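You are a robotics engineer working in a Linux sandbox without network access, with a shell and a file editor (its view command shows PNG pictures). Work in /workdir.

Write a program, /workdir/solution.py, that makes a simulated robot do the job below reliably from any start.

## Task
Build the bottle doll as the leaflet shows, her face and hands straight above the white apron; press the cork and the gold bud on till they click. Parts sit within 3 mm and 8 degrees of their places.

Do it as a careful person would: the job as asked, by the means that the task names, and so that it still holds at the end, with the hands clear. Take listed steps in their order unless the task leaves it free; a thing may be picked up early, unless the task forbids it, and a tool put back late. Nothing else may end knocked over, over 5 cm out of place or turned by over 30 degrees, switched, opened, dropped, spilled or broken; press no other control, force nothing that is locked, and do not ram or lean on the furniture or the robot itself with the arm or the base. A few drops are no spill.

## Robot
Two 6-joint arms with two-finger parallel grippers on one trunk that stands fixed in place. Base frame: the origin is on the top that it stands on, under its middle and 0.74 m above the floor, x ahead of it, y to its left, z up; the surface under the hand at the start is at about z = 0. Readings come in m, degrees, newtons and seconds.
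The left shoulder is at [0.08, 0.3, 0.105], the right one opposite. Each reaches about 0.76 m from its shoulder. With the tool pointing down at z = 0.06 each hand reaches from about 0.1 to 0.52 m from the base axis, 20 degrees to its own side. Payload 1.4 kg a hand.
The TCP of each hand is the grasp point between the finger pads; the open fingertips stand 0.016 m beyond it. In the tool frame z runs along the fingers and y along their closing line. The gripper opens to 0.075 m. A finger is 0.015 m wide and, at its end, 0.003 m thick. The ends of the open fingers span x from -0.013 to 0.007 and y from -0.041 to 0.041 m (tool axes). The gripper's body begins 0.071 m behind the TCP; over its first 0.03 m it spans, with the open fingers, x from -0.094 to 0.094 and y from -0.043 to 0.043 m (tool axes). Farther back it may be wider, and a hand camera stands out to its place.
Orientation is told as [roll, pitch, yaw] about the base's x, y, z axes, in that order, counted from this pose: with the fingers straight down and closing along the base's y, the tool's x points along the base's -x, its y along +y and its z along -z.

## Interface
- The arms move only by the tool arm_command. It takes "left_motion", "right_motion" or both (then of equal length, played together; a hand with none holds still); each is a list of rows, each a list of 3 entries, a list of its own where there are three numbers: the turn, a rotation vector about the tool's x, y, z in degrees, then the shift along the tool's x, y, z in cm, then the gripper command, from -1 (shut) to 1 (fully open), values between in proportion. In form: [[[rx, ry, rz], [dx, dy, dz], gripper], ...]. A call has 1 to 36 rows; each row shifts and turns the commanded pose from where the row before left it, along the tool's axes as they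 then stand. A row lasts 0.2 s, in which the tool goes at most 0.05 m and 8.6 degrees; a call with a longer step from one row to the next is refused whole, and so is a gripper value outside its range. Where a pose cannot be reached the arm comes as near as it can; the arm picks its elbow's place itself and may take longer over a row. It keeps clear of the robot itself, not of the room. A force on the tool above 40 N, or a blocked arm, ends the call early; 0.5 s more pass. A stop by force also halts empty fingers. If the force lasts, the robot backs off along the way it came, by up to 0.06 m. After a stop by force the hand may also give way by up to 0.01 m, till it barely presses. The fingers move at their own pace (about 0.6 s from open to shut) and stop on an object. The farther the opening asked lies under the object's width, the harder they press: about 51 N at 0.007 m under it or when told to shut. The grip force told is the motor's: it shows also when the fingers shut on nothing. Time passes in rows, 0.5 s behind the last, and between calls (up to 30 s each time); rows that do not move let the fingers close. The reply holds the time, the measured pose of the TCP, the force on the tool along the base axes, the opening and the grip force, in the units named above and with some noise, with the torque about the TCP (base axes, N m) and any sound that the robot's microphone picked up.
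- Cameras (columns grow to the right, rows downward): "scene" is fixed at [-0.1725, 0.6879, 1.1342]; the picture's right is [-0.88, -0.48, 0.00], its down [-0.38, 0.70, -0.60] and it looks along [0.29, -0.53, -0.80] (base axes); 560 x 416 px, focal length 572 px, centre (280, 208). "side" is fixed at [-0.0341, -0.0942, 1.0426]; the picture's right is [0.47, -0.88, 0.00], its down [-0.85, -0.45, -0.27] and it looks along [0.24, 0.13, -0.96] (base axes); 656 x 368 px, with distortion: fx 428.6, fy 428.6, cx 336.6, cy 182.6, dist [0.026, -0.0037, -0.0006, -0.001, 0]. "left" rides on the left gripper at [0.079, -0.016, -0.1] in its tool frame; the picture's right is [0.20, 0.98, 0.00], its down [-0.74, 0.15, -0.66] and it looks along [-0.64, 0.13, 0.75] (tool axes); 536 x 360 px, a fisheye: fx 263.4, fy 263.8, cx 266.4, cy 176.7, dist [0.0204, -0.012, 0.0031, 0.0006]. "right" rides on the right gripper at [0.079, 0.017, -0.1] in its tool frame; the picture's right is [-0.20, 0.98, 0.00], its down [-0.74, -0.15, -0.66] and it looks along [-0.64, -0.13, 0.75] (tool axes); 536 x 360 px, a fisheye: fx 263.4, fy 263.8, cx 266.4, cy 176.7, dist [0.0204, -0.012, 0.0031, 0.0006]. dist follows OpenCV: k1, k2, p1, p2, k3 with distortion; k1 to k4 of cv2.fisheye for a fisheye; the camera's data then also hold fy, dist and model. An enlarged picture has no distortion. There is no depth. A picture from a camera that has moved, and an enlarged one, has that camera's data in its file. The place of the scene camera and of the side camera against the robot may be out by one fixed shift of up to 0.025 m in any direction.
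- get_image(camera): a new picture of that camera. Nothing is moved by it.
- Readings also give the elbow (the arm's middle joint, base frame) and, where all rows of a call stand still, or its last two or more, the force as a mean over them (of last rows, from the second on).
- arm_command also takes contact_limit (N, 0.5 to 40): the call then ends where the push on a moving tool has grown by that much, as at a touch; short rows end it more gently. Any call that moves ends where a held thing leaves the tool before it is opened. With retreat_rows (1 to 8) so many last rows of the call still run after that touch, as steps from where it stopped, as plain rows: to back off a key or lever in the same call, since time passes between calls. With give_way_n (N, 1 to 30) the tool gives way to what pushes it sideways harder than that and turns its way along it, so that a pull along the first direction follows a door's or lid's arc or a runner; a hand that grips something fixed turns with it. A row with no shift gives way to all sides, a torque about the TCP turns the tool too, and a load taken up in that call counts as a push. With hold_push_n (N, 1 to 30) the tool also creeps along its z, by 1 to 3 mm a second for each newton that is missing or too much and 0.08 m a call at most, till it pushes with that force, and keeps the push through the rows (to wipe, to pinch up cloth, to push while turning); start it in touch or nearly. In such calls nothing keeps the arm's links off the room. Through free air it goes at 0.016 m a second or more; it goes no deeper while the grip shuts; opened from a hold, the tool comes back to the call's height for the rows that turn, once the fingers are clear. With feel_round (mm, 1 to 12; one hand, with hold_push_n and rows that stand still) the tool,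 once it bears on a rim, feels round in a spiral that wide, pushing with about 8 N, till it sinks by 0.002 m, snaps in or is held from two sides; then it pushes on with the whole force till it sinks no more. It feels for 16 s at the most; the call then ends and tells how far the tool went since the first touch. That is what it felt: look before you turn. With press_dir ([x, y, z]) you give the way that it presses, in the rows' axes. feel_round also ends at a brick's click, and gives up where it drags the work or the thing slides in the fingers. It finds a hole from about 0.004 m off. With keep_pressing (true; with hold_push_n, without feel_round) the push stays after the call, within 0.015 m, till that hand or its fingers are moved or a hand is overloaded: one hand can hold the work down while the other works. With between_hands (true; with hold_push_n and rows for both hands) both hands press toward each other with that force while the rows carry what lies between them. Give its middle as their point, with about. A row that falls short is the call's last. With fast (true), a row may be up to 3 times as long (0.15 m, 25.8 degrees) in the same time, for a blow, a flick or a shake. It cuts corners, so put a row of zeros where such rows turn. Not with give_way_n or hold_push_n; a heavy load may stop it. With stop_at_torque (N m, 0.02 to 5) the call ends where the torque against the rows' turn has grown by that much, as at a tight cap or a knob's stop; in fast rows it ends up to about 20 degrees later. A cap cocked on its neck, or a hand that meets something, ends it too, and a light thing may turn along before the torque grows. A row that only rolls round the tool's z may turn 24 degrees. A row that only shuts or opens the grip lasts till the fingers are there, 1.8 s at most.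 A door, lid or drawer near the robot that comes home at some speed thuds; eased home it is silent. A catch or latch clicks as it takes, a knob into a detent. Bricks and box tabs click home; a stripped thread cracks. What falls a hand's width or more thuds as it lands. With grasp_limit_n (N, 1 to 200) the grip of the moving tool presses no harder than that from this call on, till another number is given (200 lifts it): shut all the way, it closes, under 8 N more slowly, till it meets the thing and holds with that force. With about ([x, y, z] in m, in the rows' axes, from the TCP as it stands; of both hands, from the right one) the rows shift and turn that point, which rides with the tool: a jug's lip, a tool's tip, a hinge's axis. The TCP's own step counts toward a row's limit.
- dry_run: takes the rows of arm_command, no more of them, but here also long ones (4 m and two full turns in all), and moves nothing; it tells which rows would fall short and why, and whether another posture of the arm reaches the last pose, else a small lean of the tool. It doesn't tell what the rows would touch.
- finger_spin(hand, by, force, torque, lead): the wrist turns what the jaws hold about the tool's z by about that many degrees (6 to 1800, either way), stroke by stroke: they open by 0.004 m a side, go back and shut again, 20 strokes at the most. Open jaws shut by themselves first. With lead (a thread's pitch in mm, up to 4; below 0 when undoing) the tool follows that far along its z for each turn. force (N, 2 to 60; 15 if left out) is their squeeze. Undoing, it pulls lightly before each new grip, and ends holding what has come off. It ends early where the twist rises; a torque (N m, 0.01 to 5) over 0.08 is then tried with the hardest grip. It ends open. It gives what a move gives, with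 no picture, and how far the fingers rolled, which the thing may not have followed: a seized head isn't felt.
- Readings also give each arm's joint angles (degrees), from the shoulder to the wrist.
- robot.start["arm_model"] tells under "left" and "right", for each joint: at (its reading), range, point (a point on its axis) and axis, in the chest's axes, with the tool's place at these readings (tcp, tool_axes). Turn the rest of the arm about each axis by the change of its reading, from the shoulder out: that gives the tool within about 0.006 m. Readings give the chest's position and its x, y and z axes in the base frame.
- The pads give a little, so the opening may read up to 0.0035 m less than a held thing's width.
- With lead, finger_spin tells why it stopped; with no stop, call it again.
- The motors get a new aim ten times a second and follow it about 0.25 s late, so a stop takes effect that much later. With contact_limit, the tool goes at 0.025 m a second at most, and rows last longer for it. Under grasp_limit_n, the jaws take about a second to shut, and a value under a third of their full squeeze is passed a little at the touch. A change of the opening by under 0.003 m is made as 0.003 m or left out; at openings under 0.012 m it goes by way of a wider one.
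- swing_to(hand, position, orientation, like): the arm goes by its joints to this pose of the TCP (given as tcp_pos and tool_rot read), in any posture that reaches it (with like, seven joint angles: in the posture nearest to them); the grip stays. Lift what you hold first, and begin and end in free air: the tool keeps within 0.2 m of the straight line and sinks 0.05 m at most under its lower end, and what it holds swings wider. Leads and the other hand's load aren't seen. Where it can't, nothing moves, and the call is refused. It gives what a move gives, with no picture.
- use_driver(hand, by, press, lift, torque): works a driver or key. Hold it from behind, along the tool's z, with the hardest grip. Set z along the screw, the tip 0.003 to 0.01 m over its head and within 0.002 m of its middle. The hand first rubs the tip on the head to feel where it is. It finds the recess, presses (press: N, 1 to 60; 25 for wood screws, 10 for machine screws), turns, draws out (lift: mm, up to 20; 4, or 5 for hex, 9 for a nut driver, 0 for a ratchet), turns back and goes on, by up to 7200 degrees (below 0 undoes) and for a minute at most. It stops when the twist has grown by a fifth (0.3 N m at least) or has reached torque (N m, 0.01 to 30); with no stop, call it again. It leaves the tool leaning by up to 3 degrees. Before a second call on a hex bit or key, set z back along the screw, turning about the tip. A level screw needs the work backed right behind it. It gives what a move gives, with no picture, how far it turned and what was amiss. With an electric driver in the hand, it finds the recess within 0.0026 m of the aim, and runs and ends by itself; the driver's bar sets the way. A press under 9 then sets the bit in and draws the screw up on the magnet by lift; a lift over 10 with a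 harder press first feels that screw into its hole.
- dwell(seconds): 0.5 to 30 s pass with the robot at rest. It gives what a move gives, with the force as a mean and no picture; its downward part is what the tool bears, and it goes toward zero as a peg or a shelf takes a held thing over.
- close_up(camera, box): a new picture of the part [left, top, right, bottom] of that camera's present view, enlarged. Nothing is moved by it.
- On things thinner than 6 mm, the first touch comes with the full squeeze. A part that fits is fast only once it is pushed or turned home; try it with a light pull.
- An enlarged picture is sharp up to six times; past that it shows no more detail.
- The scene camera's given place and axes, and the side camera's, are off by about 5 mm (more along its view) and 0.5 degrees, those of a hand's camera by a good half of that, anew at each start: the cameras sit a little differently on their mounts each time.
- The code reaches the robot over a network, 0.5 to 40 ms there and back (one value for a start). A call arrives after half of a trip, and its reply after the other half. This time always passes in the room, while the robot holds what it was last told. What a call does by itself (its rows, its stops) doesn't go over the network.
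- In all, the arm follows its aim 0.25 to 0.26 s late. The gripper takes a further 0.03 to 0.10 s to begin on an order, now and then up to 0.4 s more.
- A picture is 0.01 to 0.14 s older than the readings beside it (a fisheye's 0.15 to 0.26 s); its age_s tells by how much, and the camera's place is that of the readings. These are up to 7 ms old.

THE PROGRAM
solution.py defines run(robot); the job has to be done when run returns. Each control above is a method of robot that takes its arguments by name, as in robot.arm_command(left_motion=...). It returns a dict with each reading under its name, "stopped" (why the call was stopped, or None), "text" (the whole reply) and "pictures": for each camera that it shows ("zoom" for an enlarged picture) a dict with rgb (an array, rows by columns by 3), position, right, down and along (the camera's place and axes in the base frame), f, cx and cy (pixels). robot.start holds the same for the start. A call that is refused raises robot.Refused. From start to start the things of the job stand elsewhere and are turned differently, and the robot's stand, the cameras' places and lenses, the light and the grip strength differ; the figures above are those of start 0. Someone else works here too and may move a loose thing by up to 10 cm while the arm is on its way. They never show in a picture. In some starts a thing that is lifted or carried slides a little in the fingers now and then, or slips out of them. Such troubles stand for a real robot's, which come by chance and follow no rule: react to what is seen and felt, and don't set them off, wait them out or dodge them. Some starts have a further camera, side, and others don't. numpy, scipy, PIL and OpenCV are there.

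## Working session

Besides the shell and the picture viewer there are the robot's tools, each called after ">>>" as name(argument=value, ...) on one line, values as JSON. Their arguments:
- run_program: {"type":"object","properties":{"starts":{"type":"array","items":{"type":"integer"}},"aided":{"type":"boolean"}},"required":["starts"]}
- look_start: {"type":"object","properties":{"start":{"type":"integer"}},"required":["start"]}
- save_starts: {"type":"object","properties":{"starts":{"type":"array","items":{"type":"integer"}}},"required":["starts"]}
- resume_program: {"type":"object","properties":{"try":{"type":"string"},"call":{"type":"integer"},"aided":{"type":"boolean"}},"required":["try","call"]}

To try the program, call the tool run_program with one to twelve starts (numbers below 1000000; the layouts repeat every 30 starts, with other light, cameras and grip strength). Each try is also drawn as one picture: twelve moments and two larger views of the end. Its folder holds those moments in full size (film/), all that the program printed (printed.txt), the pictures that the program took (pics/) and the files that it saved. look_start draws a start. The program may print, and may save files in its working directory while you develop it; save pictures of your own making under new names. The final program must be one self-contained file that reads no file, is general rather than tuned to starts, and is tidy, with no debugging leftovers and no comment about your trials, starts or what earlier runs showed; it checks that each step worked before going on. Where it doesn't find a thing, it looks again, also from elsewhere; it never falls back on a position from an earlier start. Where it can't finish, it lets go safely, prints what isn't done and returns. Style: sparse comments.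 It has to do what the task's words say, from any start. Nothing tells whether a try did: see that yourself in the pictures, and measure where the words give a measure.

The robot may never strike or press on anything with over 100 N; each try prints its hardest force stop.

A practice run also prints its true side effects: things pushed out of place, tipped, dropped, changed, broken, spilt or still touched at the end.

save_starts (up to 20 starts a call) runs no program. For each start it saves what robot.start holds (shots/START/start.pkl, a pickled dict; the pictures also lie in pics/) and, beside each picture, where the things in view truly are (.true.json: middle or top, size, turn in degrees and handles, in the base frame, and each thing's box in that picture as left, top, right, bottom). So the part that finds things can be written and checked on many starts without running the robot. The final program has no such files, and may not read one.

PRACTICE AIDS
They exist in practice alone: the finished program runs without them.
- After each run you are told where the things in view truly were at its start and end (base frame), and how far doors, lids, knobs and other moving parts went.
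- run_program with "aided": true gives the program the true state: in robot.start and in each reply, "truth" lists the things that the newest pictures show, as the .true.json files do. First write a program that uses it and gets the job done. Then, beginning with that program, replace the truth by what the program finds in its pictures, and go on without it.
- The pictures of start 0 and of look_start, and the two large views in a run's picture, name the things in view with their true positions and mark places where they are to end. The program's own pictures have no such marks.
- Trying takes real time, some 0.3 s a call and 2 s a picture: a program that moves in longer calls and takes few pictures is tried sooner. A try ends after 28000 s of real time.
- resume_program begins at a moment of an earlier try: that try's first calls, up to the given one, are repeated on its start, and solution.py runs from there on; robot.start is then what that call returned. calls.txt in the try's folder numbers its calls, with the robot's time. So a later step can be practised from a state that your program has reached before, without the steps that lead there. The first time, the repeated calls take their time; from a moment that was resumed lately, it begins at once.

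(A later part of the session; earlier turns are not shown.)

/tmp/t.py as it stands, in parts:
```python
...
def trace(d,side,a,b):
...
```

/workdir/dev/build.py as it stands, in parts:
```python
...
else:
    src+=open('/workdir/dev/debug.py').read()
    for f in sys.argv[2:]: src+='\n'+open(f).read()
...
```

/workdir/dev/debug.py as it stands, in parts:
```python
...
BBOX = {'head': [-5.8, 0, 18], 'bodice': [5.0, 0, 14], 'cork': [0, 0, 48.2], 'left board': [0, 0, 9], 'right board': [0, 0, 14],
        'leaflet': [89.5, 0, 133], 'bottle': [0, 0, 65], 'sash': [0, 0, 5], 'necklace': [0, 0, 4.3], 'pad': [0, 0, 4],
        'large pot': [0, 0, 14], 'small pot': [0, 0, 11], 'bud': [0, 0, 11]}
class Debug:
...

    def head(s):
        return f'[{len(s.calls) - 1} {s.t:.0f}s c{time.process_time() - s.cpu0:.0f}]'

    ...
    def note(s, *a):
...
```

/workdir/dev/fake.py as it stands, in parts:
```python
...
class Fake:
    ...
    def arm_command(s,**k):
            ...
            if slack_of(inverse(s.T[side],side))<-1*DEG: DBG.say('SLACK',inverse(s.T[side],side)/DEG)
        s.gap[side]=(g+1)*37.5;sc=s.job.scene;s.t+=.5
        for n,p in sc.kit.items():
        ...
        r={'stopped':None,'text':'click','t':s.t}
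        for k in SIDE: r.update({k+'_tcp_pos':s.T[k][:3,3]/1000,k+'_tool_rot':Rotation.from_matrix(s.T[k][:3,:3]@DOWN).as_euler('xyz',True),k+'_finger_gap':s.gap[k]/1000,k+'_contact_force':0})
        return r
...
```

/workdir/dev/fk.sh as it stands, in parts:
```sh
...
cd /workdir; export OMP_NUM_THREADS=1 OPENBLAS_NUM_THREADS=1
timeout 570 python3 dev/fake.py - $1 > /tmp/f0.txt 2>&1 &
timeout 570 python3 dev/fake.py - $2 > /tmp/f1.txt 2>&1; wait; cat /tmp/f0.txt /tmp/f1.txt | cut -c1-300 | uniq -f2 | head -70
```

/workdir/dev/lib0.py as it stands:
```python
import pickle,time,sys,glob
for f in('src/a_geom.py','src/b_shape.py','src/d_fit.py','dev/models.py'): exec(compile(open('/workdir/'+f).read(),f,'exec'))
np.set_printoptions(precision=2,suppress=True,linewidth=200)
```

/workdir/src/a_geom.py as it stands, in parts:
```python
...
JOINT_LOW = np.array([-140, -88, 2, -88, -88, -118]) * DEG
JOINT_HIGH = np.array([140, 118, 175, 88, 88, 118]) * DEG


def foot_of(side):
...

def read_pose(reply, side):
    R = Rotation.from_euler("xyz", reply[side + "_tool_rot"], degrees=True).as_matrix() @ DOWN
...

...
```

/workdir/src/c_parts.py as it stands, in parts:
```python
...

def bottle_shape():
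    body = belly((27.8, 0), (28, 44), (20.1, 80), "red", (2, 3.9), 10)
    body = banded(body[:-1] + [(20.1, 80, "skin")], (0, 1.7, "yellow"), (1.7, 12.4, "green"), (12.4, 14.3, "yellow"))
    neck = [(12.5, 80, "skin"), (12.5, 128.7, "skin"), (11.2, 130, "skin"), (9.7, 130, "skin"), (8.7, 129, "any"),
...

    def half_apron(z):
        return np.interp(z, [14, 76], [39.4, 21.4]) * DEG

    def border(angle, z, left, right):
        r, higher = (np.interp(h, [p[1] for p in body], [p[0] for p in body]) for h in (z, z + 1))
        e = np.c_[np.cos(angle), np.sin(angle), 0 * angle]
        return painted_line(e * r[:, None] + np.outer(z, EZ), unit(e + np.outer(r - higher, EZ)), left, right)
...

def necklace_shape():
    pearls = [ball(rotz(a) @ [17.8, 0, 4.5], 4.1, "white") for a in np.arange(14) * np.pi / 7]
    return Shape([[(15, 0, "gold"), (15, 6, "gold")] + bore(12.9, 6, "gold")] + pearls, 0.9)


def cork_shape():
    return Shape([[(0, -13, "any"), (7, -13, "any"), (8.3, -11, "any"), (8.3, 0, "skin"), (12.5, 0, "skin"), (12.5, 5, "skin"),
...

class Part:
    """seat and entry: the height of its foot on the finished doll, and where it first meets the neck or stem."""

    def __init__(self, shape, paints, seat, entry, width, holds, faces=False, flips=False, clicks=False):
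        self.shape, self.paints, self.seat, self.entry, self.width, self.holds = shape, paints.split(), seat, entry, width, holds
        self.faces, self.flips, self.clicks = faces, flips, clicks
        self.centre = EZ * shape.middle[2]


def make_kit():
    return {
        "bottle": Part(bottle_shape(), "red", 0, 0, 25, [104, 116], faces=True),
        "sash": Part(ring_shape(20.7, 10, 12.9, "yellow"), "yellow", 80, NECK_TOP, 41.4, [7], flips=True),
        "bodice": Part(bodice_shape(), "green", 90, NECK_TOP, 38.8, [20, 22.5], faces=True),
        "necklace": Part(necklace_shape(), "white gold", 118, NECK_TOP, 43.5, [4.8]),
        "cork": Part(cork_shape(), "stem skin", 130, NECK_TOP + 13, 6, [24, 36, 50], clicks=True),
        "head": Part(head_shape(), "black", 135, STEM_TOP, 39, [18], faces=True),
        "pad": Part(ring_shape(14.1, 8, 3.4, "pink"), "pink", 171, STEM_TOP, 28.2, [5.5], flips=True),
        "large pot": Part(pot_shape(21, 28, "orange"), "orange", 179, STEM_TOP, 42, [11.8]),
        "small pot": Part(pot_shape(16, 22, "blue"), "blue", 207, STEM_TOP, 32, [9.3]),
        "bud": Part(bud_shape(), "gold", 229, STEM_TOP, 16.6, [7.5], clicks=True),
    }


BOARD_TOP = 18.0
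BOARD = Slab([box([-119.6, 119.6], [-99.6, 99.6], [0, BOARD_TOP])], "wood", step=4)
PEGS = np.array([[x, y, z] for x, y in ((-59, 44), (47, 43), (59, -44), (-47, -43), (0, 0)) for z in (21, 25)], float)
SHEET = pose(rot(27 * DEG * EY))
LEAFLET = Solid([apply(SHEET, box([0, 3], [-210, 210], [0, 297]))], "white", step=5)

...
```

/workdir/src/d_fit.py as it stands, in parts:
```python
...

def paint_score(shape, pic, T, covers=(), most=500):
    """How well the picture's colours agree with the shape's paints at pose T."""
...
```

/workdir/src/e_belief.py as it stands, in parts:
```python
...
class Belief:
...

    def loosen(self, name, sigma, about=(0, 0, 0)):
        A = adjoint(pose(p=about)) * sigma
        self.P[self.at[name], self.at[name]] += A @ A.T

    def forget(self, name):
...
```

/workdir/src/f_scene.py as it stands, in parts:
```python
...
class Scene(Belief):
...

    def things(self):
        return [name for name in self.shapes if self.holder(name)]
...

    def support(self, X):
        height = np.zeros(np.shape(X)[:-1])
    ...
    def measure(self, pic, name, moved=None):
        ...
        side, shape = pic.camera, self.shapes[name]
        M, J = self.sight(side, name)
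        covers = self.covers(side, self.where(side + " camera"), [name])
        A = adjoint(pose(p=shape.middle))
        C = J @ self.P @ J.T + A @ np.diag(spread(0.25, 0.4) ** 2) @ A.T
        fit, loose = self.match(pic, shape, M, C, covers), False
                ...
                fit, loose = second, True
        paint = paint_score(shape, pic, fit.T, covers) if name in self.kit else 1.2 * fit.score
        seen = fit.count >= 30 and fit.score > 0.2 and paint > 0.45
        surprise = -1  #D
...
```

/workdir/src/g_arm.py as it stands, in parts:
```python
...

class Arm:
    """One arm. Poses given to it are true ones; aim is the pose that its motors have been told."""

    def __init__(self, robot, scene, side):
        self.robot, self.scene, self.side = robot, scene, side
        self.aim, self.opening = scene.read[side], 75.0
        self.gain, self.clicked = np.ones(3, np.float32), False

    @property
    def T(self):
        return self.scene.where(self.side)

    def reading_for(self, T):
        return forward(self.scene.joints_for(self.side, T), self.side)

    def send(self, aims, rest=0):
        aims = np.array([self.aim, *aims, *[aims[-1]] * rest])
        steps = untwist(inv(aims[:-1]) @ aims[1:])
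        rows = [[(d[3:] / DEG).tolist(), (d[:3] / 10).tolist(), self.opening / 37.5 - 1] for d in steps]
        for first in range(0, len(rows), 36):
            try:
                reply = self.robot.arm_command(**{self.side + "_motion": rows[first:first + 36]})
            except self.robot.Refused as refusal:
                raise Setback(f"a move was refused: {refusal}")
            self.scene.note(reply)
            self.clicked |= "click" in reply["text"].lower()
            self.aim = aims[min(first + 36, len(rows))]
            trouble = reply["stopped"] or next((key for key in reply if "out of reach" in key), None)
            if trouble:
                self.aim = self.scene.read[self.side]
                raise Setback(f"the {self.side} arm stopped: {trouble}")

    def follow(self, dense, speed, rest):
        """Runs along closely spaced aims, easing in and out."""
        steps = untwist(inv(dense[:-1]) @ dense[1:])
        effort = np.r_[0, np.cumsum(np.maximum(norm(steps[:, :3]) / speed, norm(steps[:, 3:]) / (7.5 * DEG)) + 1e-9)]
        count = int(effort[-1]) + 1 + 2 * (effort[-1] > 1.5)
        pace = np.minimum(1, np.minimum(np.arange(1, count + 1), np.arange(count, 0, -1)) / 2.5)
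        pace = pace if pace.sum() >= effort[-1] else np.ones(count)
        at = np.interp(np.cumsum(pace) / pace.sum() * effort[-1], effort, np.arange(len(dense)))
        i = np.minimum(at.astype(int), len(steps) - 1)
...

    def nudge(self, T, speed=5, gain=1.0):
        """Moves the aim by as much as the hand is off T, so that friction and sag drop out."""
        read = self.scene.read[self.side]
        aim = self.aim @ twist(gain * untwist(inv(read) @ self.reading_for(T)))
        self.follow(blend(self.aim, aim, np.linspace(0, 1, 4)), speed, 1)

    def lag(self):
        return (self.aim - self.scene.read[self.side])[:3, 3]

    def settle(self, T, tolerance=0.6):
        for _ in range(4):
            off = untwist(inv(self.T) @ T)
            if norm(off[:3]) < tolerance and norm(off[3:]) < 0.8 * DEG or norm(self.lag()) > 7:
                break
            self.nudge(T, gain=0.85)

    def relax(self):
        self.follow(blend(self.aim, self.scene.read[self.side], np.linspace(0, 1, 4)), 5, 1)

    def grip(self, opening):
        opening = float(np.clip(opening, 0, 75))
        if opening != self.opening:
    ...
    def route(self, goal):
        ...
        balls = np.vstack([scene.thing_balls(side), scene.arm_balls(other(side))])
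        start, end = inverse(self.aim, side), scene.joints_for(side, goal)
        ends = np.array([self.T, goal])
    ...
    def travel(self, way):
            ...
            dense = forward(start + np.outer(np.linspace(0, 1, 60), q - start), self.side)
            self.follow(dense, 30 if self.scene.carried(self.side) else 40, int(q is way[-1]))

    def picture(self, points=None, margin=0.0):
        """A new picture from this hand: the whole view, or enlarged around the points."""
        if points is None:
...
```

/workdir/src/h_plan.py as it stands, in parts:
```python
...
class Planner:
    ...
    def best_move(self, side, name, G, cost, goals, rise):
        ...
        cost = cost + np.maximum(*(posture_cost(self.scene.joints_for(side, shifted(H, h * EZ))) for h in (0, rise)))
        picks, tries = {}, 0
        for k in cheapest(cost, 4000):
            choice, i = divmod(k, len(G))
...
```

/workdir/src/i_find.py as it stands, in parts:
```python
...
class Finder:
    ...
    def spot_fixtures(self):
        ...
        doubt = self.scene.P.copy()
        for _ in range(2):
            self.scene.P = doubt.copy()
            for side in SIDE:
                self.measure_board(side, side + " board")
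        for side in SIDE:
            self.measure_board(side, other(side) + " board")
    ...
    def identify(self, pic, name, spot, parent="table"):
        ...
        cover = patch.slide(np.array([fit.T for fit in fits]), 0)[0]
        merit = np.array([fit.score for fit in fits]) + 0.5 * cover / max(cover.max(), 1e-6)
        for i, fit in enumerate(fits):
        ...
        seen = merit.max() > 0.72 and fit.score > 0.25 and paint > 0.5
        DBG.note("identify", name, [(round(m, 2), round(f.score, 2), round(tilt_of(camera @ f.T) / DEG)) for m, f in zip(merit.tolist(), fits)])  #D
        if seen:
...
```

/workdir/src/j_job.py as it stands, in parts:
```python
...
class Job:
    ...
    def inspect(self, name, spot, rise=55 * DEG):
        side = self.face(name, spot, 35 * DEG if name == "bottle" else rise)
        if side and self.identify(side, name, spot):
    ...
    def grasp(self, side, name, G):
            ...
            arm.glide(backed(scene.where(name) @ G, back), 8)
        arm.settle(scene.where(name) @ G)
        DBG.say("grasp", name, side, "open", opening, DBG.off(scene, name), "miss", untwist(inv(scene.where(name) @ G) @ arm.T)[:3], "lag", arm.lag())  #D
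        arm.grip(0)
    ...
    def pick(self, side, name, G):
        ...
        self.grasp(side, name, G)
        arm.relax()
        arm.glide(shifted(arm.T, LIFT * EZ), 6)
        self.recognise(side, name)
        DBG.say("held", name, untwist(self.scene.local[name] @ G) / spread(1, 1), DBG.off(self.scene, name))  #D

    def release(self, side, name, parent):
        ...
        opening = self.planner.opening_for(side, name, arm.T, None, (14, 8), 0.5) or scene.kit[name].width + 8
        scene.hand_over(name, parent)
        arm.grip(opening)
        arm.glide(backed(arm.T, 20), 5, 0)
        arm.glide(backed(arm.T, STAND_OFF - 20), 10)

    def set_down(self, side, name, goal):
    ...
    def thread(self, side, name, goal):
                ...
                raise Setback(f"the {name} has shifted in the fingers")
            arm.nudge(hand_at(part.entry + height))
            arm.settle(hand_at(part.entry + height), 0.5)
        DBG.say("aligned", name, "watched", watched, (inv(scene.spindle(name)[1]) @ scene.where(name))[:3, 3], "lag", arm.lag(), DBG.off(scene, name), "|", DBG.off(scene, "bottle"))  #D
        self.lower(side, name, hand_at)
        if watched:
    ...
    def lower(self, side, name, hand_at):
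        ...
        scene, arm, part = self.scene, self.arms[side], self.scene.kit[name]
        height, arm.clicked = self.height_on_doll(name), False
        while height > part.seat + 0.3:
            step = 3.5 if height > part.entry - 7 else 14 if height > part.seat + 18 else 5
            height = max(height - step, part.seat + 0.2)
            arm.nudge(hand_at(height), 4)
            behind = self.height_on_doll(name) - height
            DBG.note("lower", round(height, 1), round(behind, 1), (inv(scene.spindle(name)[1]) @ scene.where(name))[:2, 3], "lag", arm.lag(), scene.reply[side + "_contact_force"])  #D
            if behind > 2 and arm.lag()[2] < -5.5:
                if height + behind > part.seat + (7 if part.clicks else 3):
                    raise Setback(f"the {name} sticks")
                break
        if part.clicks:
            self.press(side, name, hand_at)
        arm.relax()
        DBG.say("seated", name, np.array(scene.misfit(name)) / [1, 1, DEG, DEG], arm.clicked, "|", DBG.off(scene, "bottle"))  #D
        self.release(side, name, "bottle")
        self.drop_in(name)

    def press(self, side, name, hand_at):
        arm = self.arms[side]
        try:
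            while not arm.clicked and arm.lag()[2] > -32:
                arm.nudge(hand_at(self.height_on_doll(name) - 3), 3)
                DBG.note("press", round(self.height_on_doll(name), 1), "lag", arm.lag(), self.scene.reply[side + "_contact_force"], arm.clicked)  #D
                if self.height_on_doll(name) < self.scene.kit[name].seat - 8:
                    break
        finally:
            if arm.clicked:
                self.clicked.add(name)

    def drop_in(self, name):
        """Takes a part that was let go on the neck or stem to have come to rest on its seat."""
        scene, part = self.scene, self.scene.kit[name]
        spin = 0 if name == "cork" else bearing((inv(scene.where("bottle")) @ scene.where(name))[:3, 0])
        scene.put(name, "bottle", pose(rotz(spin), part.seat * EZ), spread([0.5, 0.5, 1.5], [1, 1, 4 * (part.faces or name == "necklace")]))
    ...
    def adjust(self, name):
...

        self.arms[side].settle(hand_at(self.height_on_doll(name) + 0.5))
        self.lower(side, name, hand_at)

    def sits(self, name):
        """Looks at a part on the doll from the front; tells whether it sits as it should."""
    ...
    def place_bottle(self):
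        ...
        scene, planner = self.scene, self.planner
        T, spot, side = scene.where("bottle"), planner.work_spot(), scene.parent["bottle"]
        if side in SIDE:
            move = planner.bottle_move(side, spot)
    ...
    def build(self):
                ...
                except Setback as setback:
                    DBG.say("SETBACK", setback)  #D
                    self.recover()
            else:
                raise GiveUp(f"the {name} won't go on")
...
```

View /tmp/a.png

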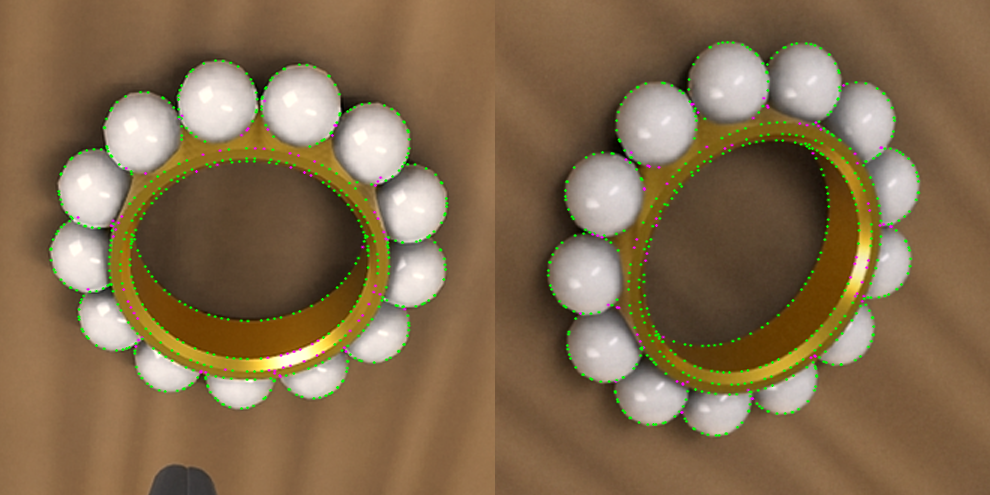

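```bash
cd /workdir && cat > dev/ed.py <<'E'
def edit(p,*pairs):
    p='/workdir/'+p;s=open(p).read()
    for a,b in zip(pairs[::2],pairs[1::2]):
        if isinstance(a,tuple):
            i=s.index(a[0]);j=s.index(a[1],i) if a[1] else len(s);s=s[:i]+b+s[j:]
        else:
            assert s.count(a)==1,(p,s.count(a),a)
            s=s.replace(a,b)
    open(p,'w').write(s)
E
python3 - <<'E'
exec(open('/workdir/dev/ed.py').read())
edit('src/a_geom.py','''def read_pose(reply, side):''','''def pushing(q, side, force):
    """The joint angles to ask for so that the soft joints stay at q and the tool exerts the force."""
    T, axes, points = forward(q, side, True)
    return q + np.sum(np.cross(axes, T[..., None, :3, 3] - points) * np.asarray(force)[..., None, :], -1) / STIFFNESS


def read_pose(reply, side):''',
'''JOINT_HIGH = np.array([140, 118, 175, 88, 88, 118]) * DEG
''','''JOINT_HIGH = np.array([140, 118, 175, 88, 88, 118]) * DEG
STIFFNESS = np.array([80, 80, 80, 10, 10, 10]) * 1000.0
''')
edit('src/c_parts.py',('def necklace_shape','def cork_shape'),'''def necklace_shape():
    pearls = [ball(rotz(a) @ [17.9, 0, 4.5], 4.1, "white") for a in np.arange(13) * 2 * np.pi / 13]
    return Shape([[(15.1, 0, "gold"), (15.1, 9, "gold")] + bore(12.9, 9, "gold", 1.0)] + pearls, 0.9)


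''',
'''    def half_apron(z):
        return np.interp(z, [14, 76], [39.4, 21.4]) * DEG

''','',
'''def bottle_shape():
    body = belly((27.8, 0), (28, 44), (20.1, 80), "red", (2, 3.9), 10)
    body = banded(body[:-1]''','''DRESS = belly((27.8, 0), (28, 44), (20.1, 80), "red", (2, 3.9), 10)


def dress_radius(z):
    return np.interp(z, [p[1] for p in DRESS], [p[0] for p in DRESS])


def half_apron(z):
    return np.interp(z, [14, 76], [39.4, 21.4]) * DEG


def bottle_shape():
    body = banded(DRESS[:-1]''',
'''        r, higher = (np.interp(h, [p[1] for p in body], [p[0] for p in body]) for h in (z, z + 1))
''','''        r, higher = dress_radius(z), dress_radius(z + 1)
''',
('class Part:','BOARD_TOP ='),'''class Part:
    """seat and entry: the height of its foot on the finished doll, and where it first meets the neck or stem.

    width and holds: where the fingers grip it. lies: its tilt in degrees when it lies on its side.
    """

    def __init__(self, shape, paints, seat, entry, width, holds, lies=0, traits="", weight=0.0):
        self.shape, self.paints, self.seat, self.entry = shape, paints.split(), seat, entry
        self.width, self.holds, self.lies, self.weight = width, holds, lies * DEG, weight
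        self.faces, self.flips, self.clicks, self.round = (trait in traits for trait in ("faces", "flips", "clicks", "round"))
        self.centre = EZ * shape.middle[2]


def make_kit():
    return {
        "bottle": Part(bottle_shape(), "red", 0, 0, 25, [104, 116], 90, "faces", 3.8),
        "sash": Part(ring_shape(20.7, 10, 12.9, "yellow"), "yellow", 80, NECK_TOP, 41.4, [7], 0, "round flips"),
        "bodice": Part(bodice_shape(), "green", 90, NECK_TOP, 38.8, [20, 22.5], 0, "faces"),
        "necklace": Part(necklace_shape(), "white gold", 118, NECK_TOP, 43.5, [4.8], 0, "flips"),
        "cork": Part(cork_shape(), "stem skin", 130, NECK_TOP + 13, 6, [24, 36, 50], 95, "round clicks"),
        "head": Part(head_shape(), "black", 135, STEM_TOP, 39, [18], 90, "faces"),
        "pad": Part(ring_shape(14.1, 8, 3.4, "pink"), "pink", 171, STEM_TOP, 28.2, [5.5], 0, "round flips"),
        "large pot": Part(pot_shape(21, 28, "orange"), "orange", 179, STEM_TOP, 42, [11.8], 113, "round"),
        "small pot": Part(pot_shape(16, 22, "blue"), "blue", 207, STEM_TOP, 32, [9.3], 113, "round"),
        "bud": Part(bud_shape(), "gold", 229, STEM_TOP, 16.6, [7.5], 92, "round clicks"),
    }


''')
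edit('src/d_fit.py','''def paint_score(''','''def apron_turn(pic, T, covers):
    """How far the bottle at pose T has to be turned for its apron to match the picture, and the doubt in that."""
    turns = spaced(-180, 178, 2) * DEG
    z, angle = grid(spaced(20, 64, 4), turns)
    N = np.c_[np.cos(angle), np.sin(angle), 0 * angle]
    X = apply(T, N * dress_radius(z)[:, None] + np.outer(z, EZ))
    facing = -np.sum(N @ T[:3, :3].T * unit(X), -1)
    seen = np.flatnonzero((facing > 0.3) & in_view(pic, X, covers))
    if len(seen) < 40:
        return 0.0, 0.0
    F = features(sample(pic, pic.project(X[seen])[None], 1.4))[0]
    white = np.clip((0.3 - F[:, 1]) / 0.12, -1, 1) * facing[seen]
    agreement = (np.abs(wrap(angle[seen] - turns[:, None])) < half_apron(z[seen])) @ white
    if agreement[len(turns) // 2] > agreement.max() - 25:
        return 0.0, 0.0
    likely = turns[agreement > agreement.max() - 6]
    middle = np.angle(np.exp(1j * likely).sum())
    return middle, 3 * DEG + wrap(likely - middle).std()


def paint_score(''')
edit('src/f_scene.py','''    def things(self):''','''    def loosen(self, name, sigma, about=(0, 0, 0)):
        super().loosen(name, sigma * [1, 1, 1, 1, 1, not (name in self.kit and self.kit[name].round)], about)

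    def things(self):''',
'''        M, J = self.sight(side, name)
        covers = self.covers(side, self.where(side + " camera"), [name])
''','''        covers = self.covers(side, self.where(side + " camera"), [name])
        M, J = self.sight(side, name)
''',
'''        paint = paint_score(shape, pic, fit.T, covers) if name in self.kit else 1.2 * fit.score
''','''        if name == "bottle" and fit.score > 0.25 and not self.on_doll():
            turn, doubt = apron_turn(pic, fit.T, covers)
            if doubt:
                DBG.note("apron", turn / DEG, doubt / DEG)  #D
                self.recast(name, pose(rotz(turn + bearing((inv(M) @ fit.T)[:3, 0]))))
                self.loosen(name, doubt * np.r_[0 * EZ, EZ])
                fit = refine(shape, pic, fit.T @ pose(rotz(turn)), [2, 1, 1], covers)
        paint = paint_score(shape, pic, fit.T, covers) if name in self.kit else 1.2 * fit.score
''',
'''    def support(self, X):''','''    def turn_doubt(self, name):
        J = self.trace(name)[1][5]
        return np.sqrt(J @ self.P @ J)

    def support(self, X):''')
edit('src/g_arm.py',('class Arm:','    def follow('),'''class Arm:
    """One arm. Poses given to it are true ones; aim is the reading that it is sent to while it exerts force."""

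    def __init__(self, robot, scene, side):
        self.robot, self.scene, self.side = robot, scene, side
        self.aim = self.told = scene.read[side]
        self.opening, self.force, self.adrift = 75.0, np.zeros(3), False
        self.gain, self.clicked = np.ones(3, np.float32), False

    @property
    def T(self):
        return self.scene.where(self.side)

    def reading_for(self, T):
        return forward(self.scene.joints_for(self.side, T), self.side)

    def commands(self, aims, forces):
        return forward(pushing(inverse(aims, self.side), self.side, forces), self.side)

    def send(self, aims, rest=0, force=None):
        before, self.force = self.force, self.force if force is None else force
        told = self.commands(np.array(aims), np.linspace(before, self.force, len(aims) + 1)[1:])
        told = np.array([self.told, *told, *[told[-1]] * rest])
        steps = untwist(inv(told[:-1]) @ told[1:])
        rows = [[(d[3:] / DEG).tolist(), (d[:3] / 10).tolist(), self.opening / 37.5 - 1] for d in steps]
        for first in range(0, len(rows), 36):
            try:
                reply = self.robot.arm_command(**{self.side + "_motion": rows[first:first + 36]})
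            except self.robot.Refused as refusal:
                self.start_afresh(True)
                raise Setback(f"a move was refused: {refusal}")
            self.scene.note(reply)
            self.clicked |= "click" in reply["text"].lower()
            trouble = reply["stopped"] or next((key for key in reply if "out of reach" in key), None)
            if trouble:
                self.start_afresh(True)
                raise Setback(f"the {self.side} arm stopped: {trouble}")
        self.aim, self.told = aims[-1], told[-1]

    def start_afresh(self, adrift):
        """Takes the arm to be told to stay where it is; if adrift, that is taken up again in free air."""
        self.aim, self.adrift = self.scene.read[self.side], adrift
        self.force = self.force * (not adrift)
        self.told = self.commands(self.aim, self.force)

    def exert(self, newtons):
        """Has the tool pull up, or push down, with that force where it is."""
        if newtons != self.force[2]:
            self.send([self.aim] * int(1 + abs(newtons - self.force[2]) / 3), 1, newtons * EZ)

    def felt(self):
        """The upward force on the tool."""
        return self.scene.reply[self.side + "_contact_force"][2]

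''',
('    def nudge(','    def relax('),'''    def nudge(self, T, speed=5, gain=1.0):
        """Moves the aim by as much as the hand is off T, so that friction and sag drop out."""
        lag = untwist(inv(self.scene.read[self.side]) @ self.aim)
        lag = lag / np.maximum(np.repeat(norm(lag.reshape(2, 3)), 3) / spread(8, 1.2), 1)
        step = gain * untwist(inv(self.scene.read[self.side]) @ self.reading_for(T))
        aim = self.scene.read[self.side] @ twist(step) @ twist(lag)
        self.follow(blend(self.aim, aim, np.linspace(0, 1, 4)), speed, 1)

    def lag(self):
        return (self.aim - self.scene.read[self.side])[:3, 3]

    def settle(self, T, tolerance, point=(0, 0, 0)):
        """Nudges till a point of the tool is within the tolerance (sideways, in height) of its place."""
        for _ in range(5):
            off = (apply(T, [point]) - apply(self.T, [point]))[0]
            near = norm(off[:2]) < tolerance[0] and abs(off[2]) < tolerance[1]
            if near and norm(untwist(inv(self.T) @ T)[3:]) < 0.9 * DEG or norm(self.lag()) > 7:
                break
            self.nudge(T, 3, 0.85)

''',
'start, end = inverse(self.aim, side), scene.joints_for(side, goal)','start, end = scene.joints(side), scene.joints_for(side, goal)',
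'''int(q is way[-1]))
''','''int(q is way[-1]))
        if self.adrift:
            self.start_afresh(False)
''')
edit('src/h_plan.py','''        picks, tries = {}, 0
''','''        if self.scene.kit[name].clicks and rise != LIFT:
            cost = cost + posture_cost(pushing(self.scene.joints_for(side, H), side, -24 * EZ))
        picks, tries = {}, 0
''')
edit('src/i_find.py',('        merit = np.array([fit.score','        DBG.note("identify"'),'''        merit = np.array([fit.score for fit in fits]) + 0.5 * (cover / max(cover.max(), 1) - 1)
        for i, fit in enumerate(fits):
            X, tilt = apply(camera @ fit.T, shape.points), tilt_of(camera @ fit.T)
            merit[i] -= fit.count < 40
            if parent == "table":
                merit[i] -= 0.03 * max(abs((X[:, 2] - scene.support(X)).min()) - 5, 0)
                merit[i] += 0.1 * (np.abs(tilt - [0, part.lies, np.pi]).min() < 9 * DEG) + 0.02 * (tilt < 9 * DEG)
        fit = fits[merit.argmax()]
        turn, doubt = apron_turn(pic, fit.T, covers) if name == "bottle" else (0, 0)
        if doubt:
            fit = refine(shape, pic, fit.T @ pose(rotz(turn)), [2, 1, 1], covers)
        paint = paint_score(shape, pic, fit.T, covers)
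        seen = merit.max() > 0.2 and fit.score > 0.22 and paint > 0.5
''')
edit('src/j_job.py',
'''side = self.face(name, spot, 35 * DEG if name == "bottle" else rise)''','''side = self.face(name, spot, 35 * DEG if name in ("bottle", "bud") else rise)''',
'arm.settle(scene.where(name) @ G)\n','arm.settle(scene.where(name) @ G, (0.9, 0.7))\n',
'''        arm.relax()
        arm.glide(shifted(arm.T, LIFT * EZ), 6)
''','''        arm.relax()
        arm.exert(self.scene.kit[name].weight)
        arm.glide(shifted(arm.T, LIFT * EZ), 6)
''',
'''        scene.hand_over(name, parent)
        arm.grip(opening)
        arm.glide(backed(arm.T, 20), 5, 0)
        arm.glide(backed(arm.T, STAND_OFF - 20), 10)
''','''        arm.exert(0)
        arm.relax()
        scene.hand_over(name, parent)
        away = backed(arm.T, np.array([6, 20, STAND_OFF]))
        arm.grip(opening)
        for T, speed in zip(away, (3, 5, 10)):
            arm.nudge(T, speed)
''',
'''            arm.nudge(hand_at(part.entry + height))
            arm.settle(hand_at(part.entry + height), 0.5)
''','''            arm.nudge(hand_at(part.entry + height))
            mouth = apply(scene.local[name], [(min(part.entry, NECK_TOP) - part.entry) * (name == "cork") * EZ])[0]
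            arm.settle(hand_at(part.entry + height), (0.2 + 0.15 * height, 1.2), mouth)
''',
('        height, arm.clicked = self.height_on_doll(name), False','    def drop_in('),'''        height, arm.clicked = self.height_on_doll(name), False
        bottom = part.seat + (0.3 if not part.clicks else 0)
        while height > bottom:
            height = max(height - (3 if height > part.entry - 7 else 14 if height > part.seat + 18 else 5), bottom)
            arm.nudge(hand_at(height), 3.5)
            behind = self.height_on_doll(name) - height
            DBG.note("lower", round(height, 1), round(behind, 1), (inv(scene.spindle(name)[1]) @ scene.where(name))[:2, 3], "lag", arm.lag(), scene.reply[side + "_contact_force"])  #D
            if behind > 2 and arm.felt() > 4:
                if height + behind > (part.entry - 3 if part.clicks else part.seat + 3):
                    raise Setback(f"the {name} sticks")
                break
        if part.clicks:
            self.press(side, name, hand_at)
        DBG.say("seated", name, np.array(scene.misfit(name)) / [1, 1, DEG, DEG], arm.clicked, "|", DBG.off(scene, "bottle"))  #D
        self.release(side, name, "bottle")
        self.drop_in(name)

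    def press(self, side, name, hand_at):
        """Pushes straight down, harder and harder, till the part clicks."""
        arm, part = self.arms[side], self.scene.kit[name]
        arm.relax()
        try:
            for newtons in spaced(3, 36, 3):
                height = self.height_on_doll(name)
                aim = arm.reading_for(hand_at(height))
                if arm.clicked or height < part.seat - 9 or slack_of(pushing(inverse(aim, side), side, -newtons * EZ)) < 0:
                    break
                arm.send([aim] * 2, 2, -newtons * EZ)
                DBG.note("press", newtons, round(self.height_on_doll(name), 1), "lag", arm.lag(), self.scene.reply[side + "_contact_force"], arm.clicked, self.scene.gap[side])  #D
        finally:
            if arm.clicked:
                self.clicked.add(name)

''',
'self.arms[side].settle(hand_at(self.height_on_doll(name) + 0.5))','self.arms[side].settle(hand_at(self.height_on_doll(name) + 0.5), (1, 1.5))',
('    def sits(','    # Steps'),'''    def see_front(self, height, rise):
        """Looks at the doll from as near its front as a free hand gets; tells which hand."""
        scene, doll = self.scene, self.scene.where("bottle")
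        point = apply(doll, [height * EZ])[0]
        for side in sorted(SIDE, key=lambda side: doll[:3, 0] @ unit(point - foot_of(side))):
            T = self.planner.view(side, point, 260, rise, bearing(-doll[:3, 0]), ["bottle", *scene.on_doll()])
            if T is not None and not scene.carried(side):
                self.arms[side].grip(0)
                self.go(side, T)
                self.check_bottle(side)
                return side
        raise Setback("there is no view of the bottle")

    def sits(self, name):
        """Tells whether a part on the doll sits as it should."""
        scene, part = self.scene, self.scene.kit[name]
        if not self.look(self.see_front(0.75 * part.seat + 15, 22 * DEG), [name], spread([0.5, 0.5, 4], [2, 2, 12])):
            scene.forget(name)
            raise Setback(f"the {name} isn't on the doll")
        beside, above, tilt, turn = scene.misfit(name)
        DBG.say("sits", name, np.array([beside, above, tilt / DEG, turn / DEG]), DBG.off(scene, name), "|", DBG.off(scene, "bottle"))  #D
        return beside < 2.5 and abs(above) < 2.5 and abs(turn) < 4 * DEG and (name in self.clicked or not part.clicks)

''',
'''        T, spot, side = scene.where("bottle"), planner.work_spot(), scene.parent["bottle"]
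''','''        for _ in range(2):
            if scene.parent["bottle"] == "table" and scene.turn_doubt("bottle") > 4 * DEG:
                self.see_front(55, 35 * DEG)
        T, spot, side = scene.where("bottle"), planner.work_spot(), scene.parent["bottle"]
''',
'''                    arm.relax()
                    self.release(side, name, "bottle")
''','''                    self.release(side, name, "bottle")
''',
'''                    DBG.say("SETBACK", setback)  #D
''','''                    DBG.say("SETBACK", setback)  #D
                    if DBG.enough(): raise GiveUp("debug")  #D
''')
edit('dev/debug.py','''    def head(s):''','''    def enough(s):
        s.setbacks = s.__dict__.get('setbacks', 0) + 1
        return s.setbacks > 7

    def head(s):''',"'necklace': [0, 0, 4.3]","'necklace': [0, 0, 4.5]")
edit('dev/fake.py',"k+'_contact_force':0}","k+'_contact_force':[0,0,0]}","        s.gap[side]=(g+1)*37.5;","        s.gap[side]=(g+1)*37.5;a=s.job.arms[side];Tr=dict(s.T)\n        if a.force.any():\n            q=q0=inverse(s.T[side],side)\n            for _ in range(30): q=q+.5*(q0-pushing(q,side,a.force))\n            Tr[side]=forward(q,side)\n        ",
"r.update({k+'_tcp_pos':s.T[k][:3,3]/1000,k+'_tool_rot':Rotation.from_matrix(s.T[k][:3,:3]@DOWN)","r.update({k+'_tcp_pos':Tr[k][:3,3]/1000,k+'_tool_rot':Rotation.from_matrix(Tr[k][:3,:3]@DOWN)")
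E
dev/fk.sh 12 29; python3 dev/build.py dev
```

```text
Traceback (most recent call last):
  File "/workdir/dev/fake.py", line 67, in <module>
    T0=time.time();LOG=[];r=Fake(pickle.load(open(f'shots/{N}/start.pkl','rb')));j=J(r.start and r);r.job=j
                                                                                   ~^^^^^^^^^^^^^^^
  File "/workdir/src/j_job.py", line 13, in __init__
    self.scene = Scene(robot.start)
                 ~~~~~^^^^^^^^^^^^^
  File "/workdir/src/f_scene.py", line 27, in __init__
    super().__init__(reply)
  File "/workdir/src/e_belief.py", line 32, in __init__
    self.put(side + " camera", side, mount, spread([2.2, 2.2, 3.5], 0.22))
    ~~~~~~~~^^^^^^^^^^^^^^^^^^^^^^^^^^^^^^^^^^^^^^^^^^^^^^^^^^^^^^^^^^^^^^
  File "/workdir/src/e_belief.py", line 46, in put
    self.loosen(name, sigma, about)
    ~~~~~~~~~~~^^^^^^^^^^^^^^^^^^^^
  File "/workdir/src/f_scene.py", line 34, in loosen
    super().loosen(name, sigma * [1, 1, 1, 1, 1, not (name in self.kit and self.kit[name].round)], about)
                                                              ^^^^^^^^
AttributeError: 'Scene' object has no attribute 'kit'
Traceback (most recent call last):
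  File "/workdir/dev/fake.py", line 67, in <module>
    T0=time.time();LOG=[];r=Fake(pickle.load(open(f'shots/{N}/start.pkl','rb')));j=J(r.start and r);r.job=j
                                                                                   ~^^^^^^^^^^^^^^^
  File "/workdir/src/j_job.py", line 13, in __init__
    self.scene = Scene(robot.start)
                 ~~~~~^^^^^^^^^^^^^
  File "/workdir/src/f_scene.py", line 27, in __init__
    super().__init__(reply)
  File "/workdir/src/e_belief.py", line 32, in __init__
    self.put(side + " camera", side, mount, spread([2.2, 2.2, 3.5], 0.22))
    ~~~~~~~~^^^^^^^^^^^^^^^^^^^^^^^^^^^^^^^^^^^^^^^^^^^^^^^^^^^^^^^^^^^^^^
  File "/workdir/src/e_belief.py", line 46, in put
    self.loosen(name, sigma, about)
    ~~~~~~~~~~~^^^^^^^^^^^^^^^^^^^^
  File "/workdir/src/f_scene.py", line 34, in loosen
    super().loosen(name, sigma * [1, 1, 1, 1, 1, not (name in self.kit and self.kit[name].round)], about)
                                                              ^^^^^^^^
AttributeError: 'Scene' object has no attribute 'kit'
2353 lines
```

```bash
cd /workdir && wc -l src/*.py && grep -n "class Scene" -A 25 src/f_scene.py && cat dev/fk.sh
```

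```text
   227 src/a_geom.py
   261 src/b_shape.py
   145 src/c_parts.py
   138 src/d_fit.py
   151 src/e_belief.py
   218 src/f_scene.py
   179 src/g_arm.py
   234 src/h_plan.py
   235 src/i_find.py
   475 src/j_job.py
  2263 total
23:class Scene(Belief):
24-    """The belief with shapes: what covers what in a picture, and how much room a hand has."""
25-
26-    def __init__(self, reply):
27-        super().__init__(reply)
28-        self.kit = make_kit()
29-        self.shapes = {name: part.shape for name, part in self.kit.items()}
30-        self.shapes.update({BOARDS[0]: BOARD, BOARDS[1]: BOARD, "leaflet": LEAFLET})
31-        self.floor = 135.0
32-
33-    def loosen(self, name, sigma, about=(0, 0, 0)):
34-        super().loosen(name, sigma * [1, 1, 1, 1, 1, not (name in self.kit and self.kit[name].round)], about)
35-
36-    def things(self):
37-        return [name for name in self.shapes if self.holder(name)]
38-
39-    def holder(self, name):
40-        """The table or the hand that bears a thing; None if its place is unknown."""
41-        while name not in (*SIDE, "table", None):
42-            name = self.parent.get(name)
43-        return name
44-
45-    def carried(self, side):
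46-        return [name for name in self.things() if self.holder(name) == side]
47-
48-    def centre(self, name):
#!/bin/bash
cd /workdir; export OMP_NUM_THREADS=1 OPENBLAS_NUM_THREADS=1
timeout 570 python3 dev/fake.py - $1 > /tmp/f0.txt 2>&1 &
timeout 570 python3 dev/fake.py - $2 > /tmp/f1.txt 2>&1; wait; cat /tmp/f0.txt /tmp/f1.txt | cut -c1-300 | uniq -f2 | head -70
```

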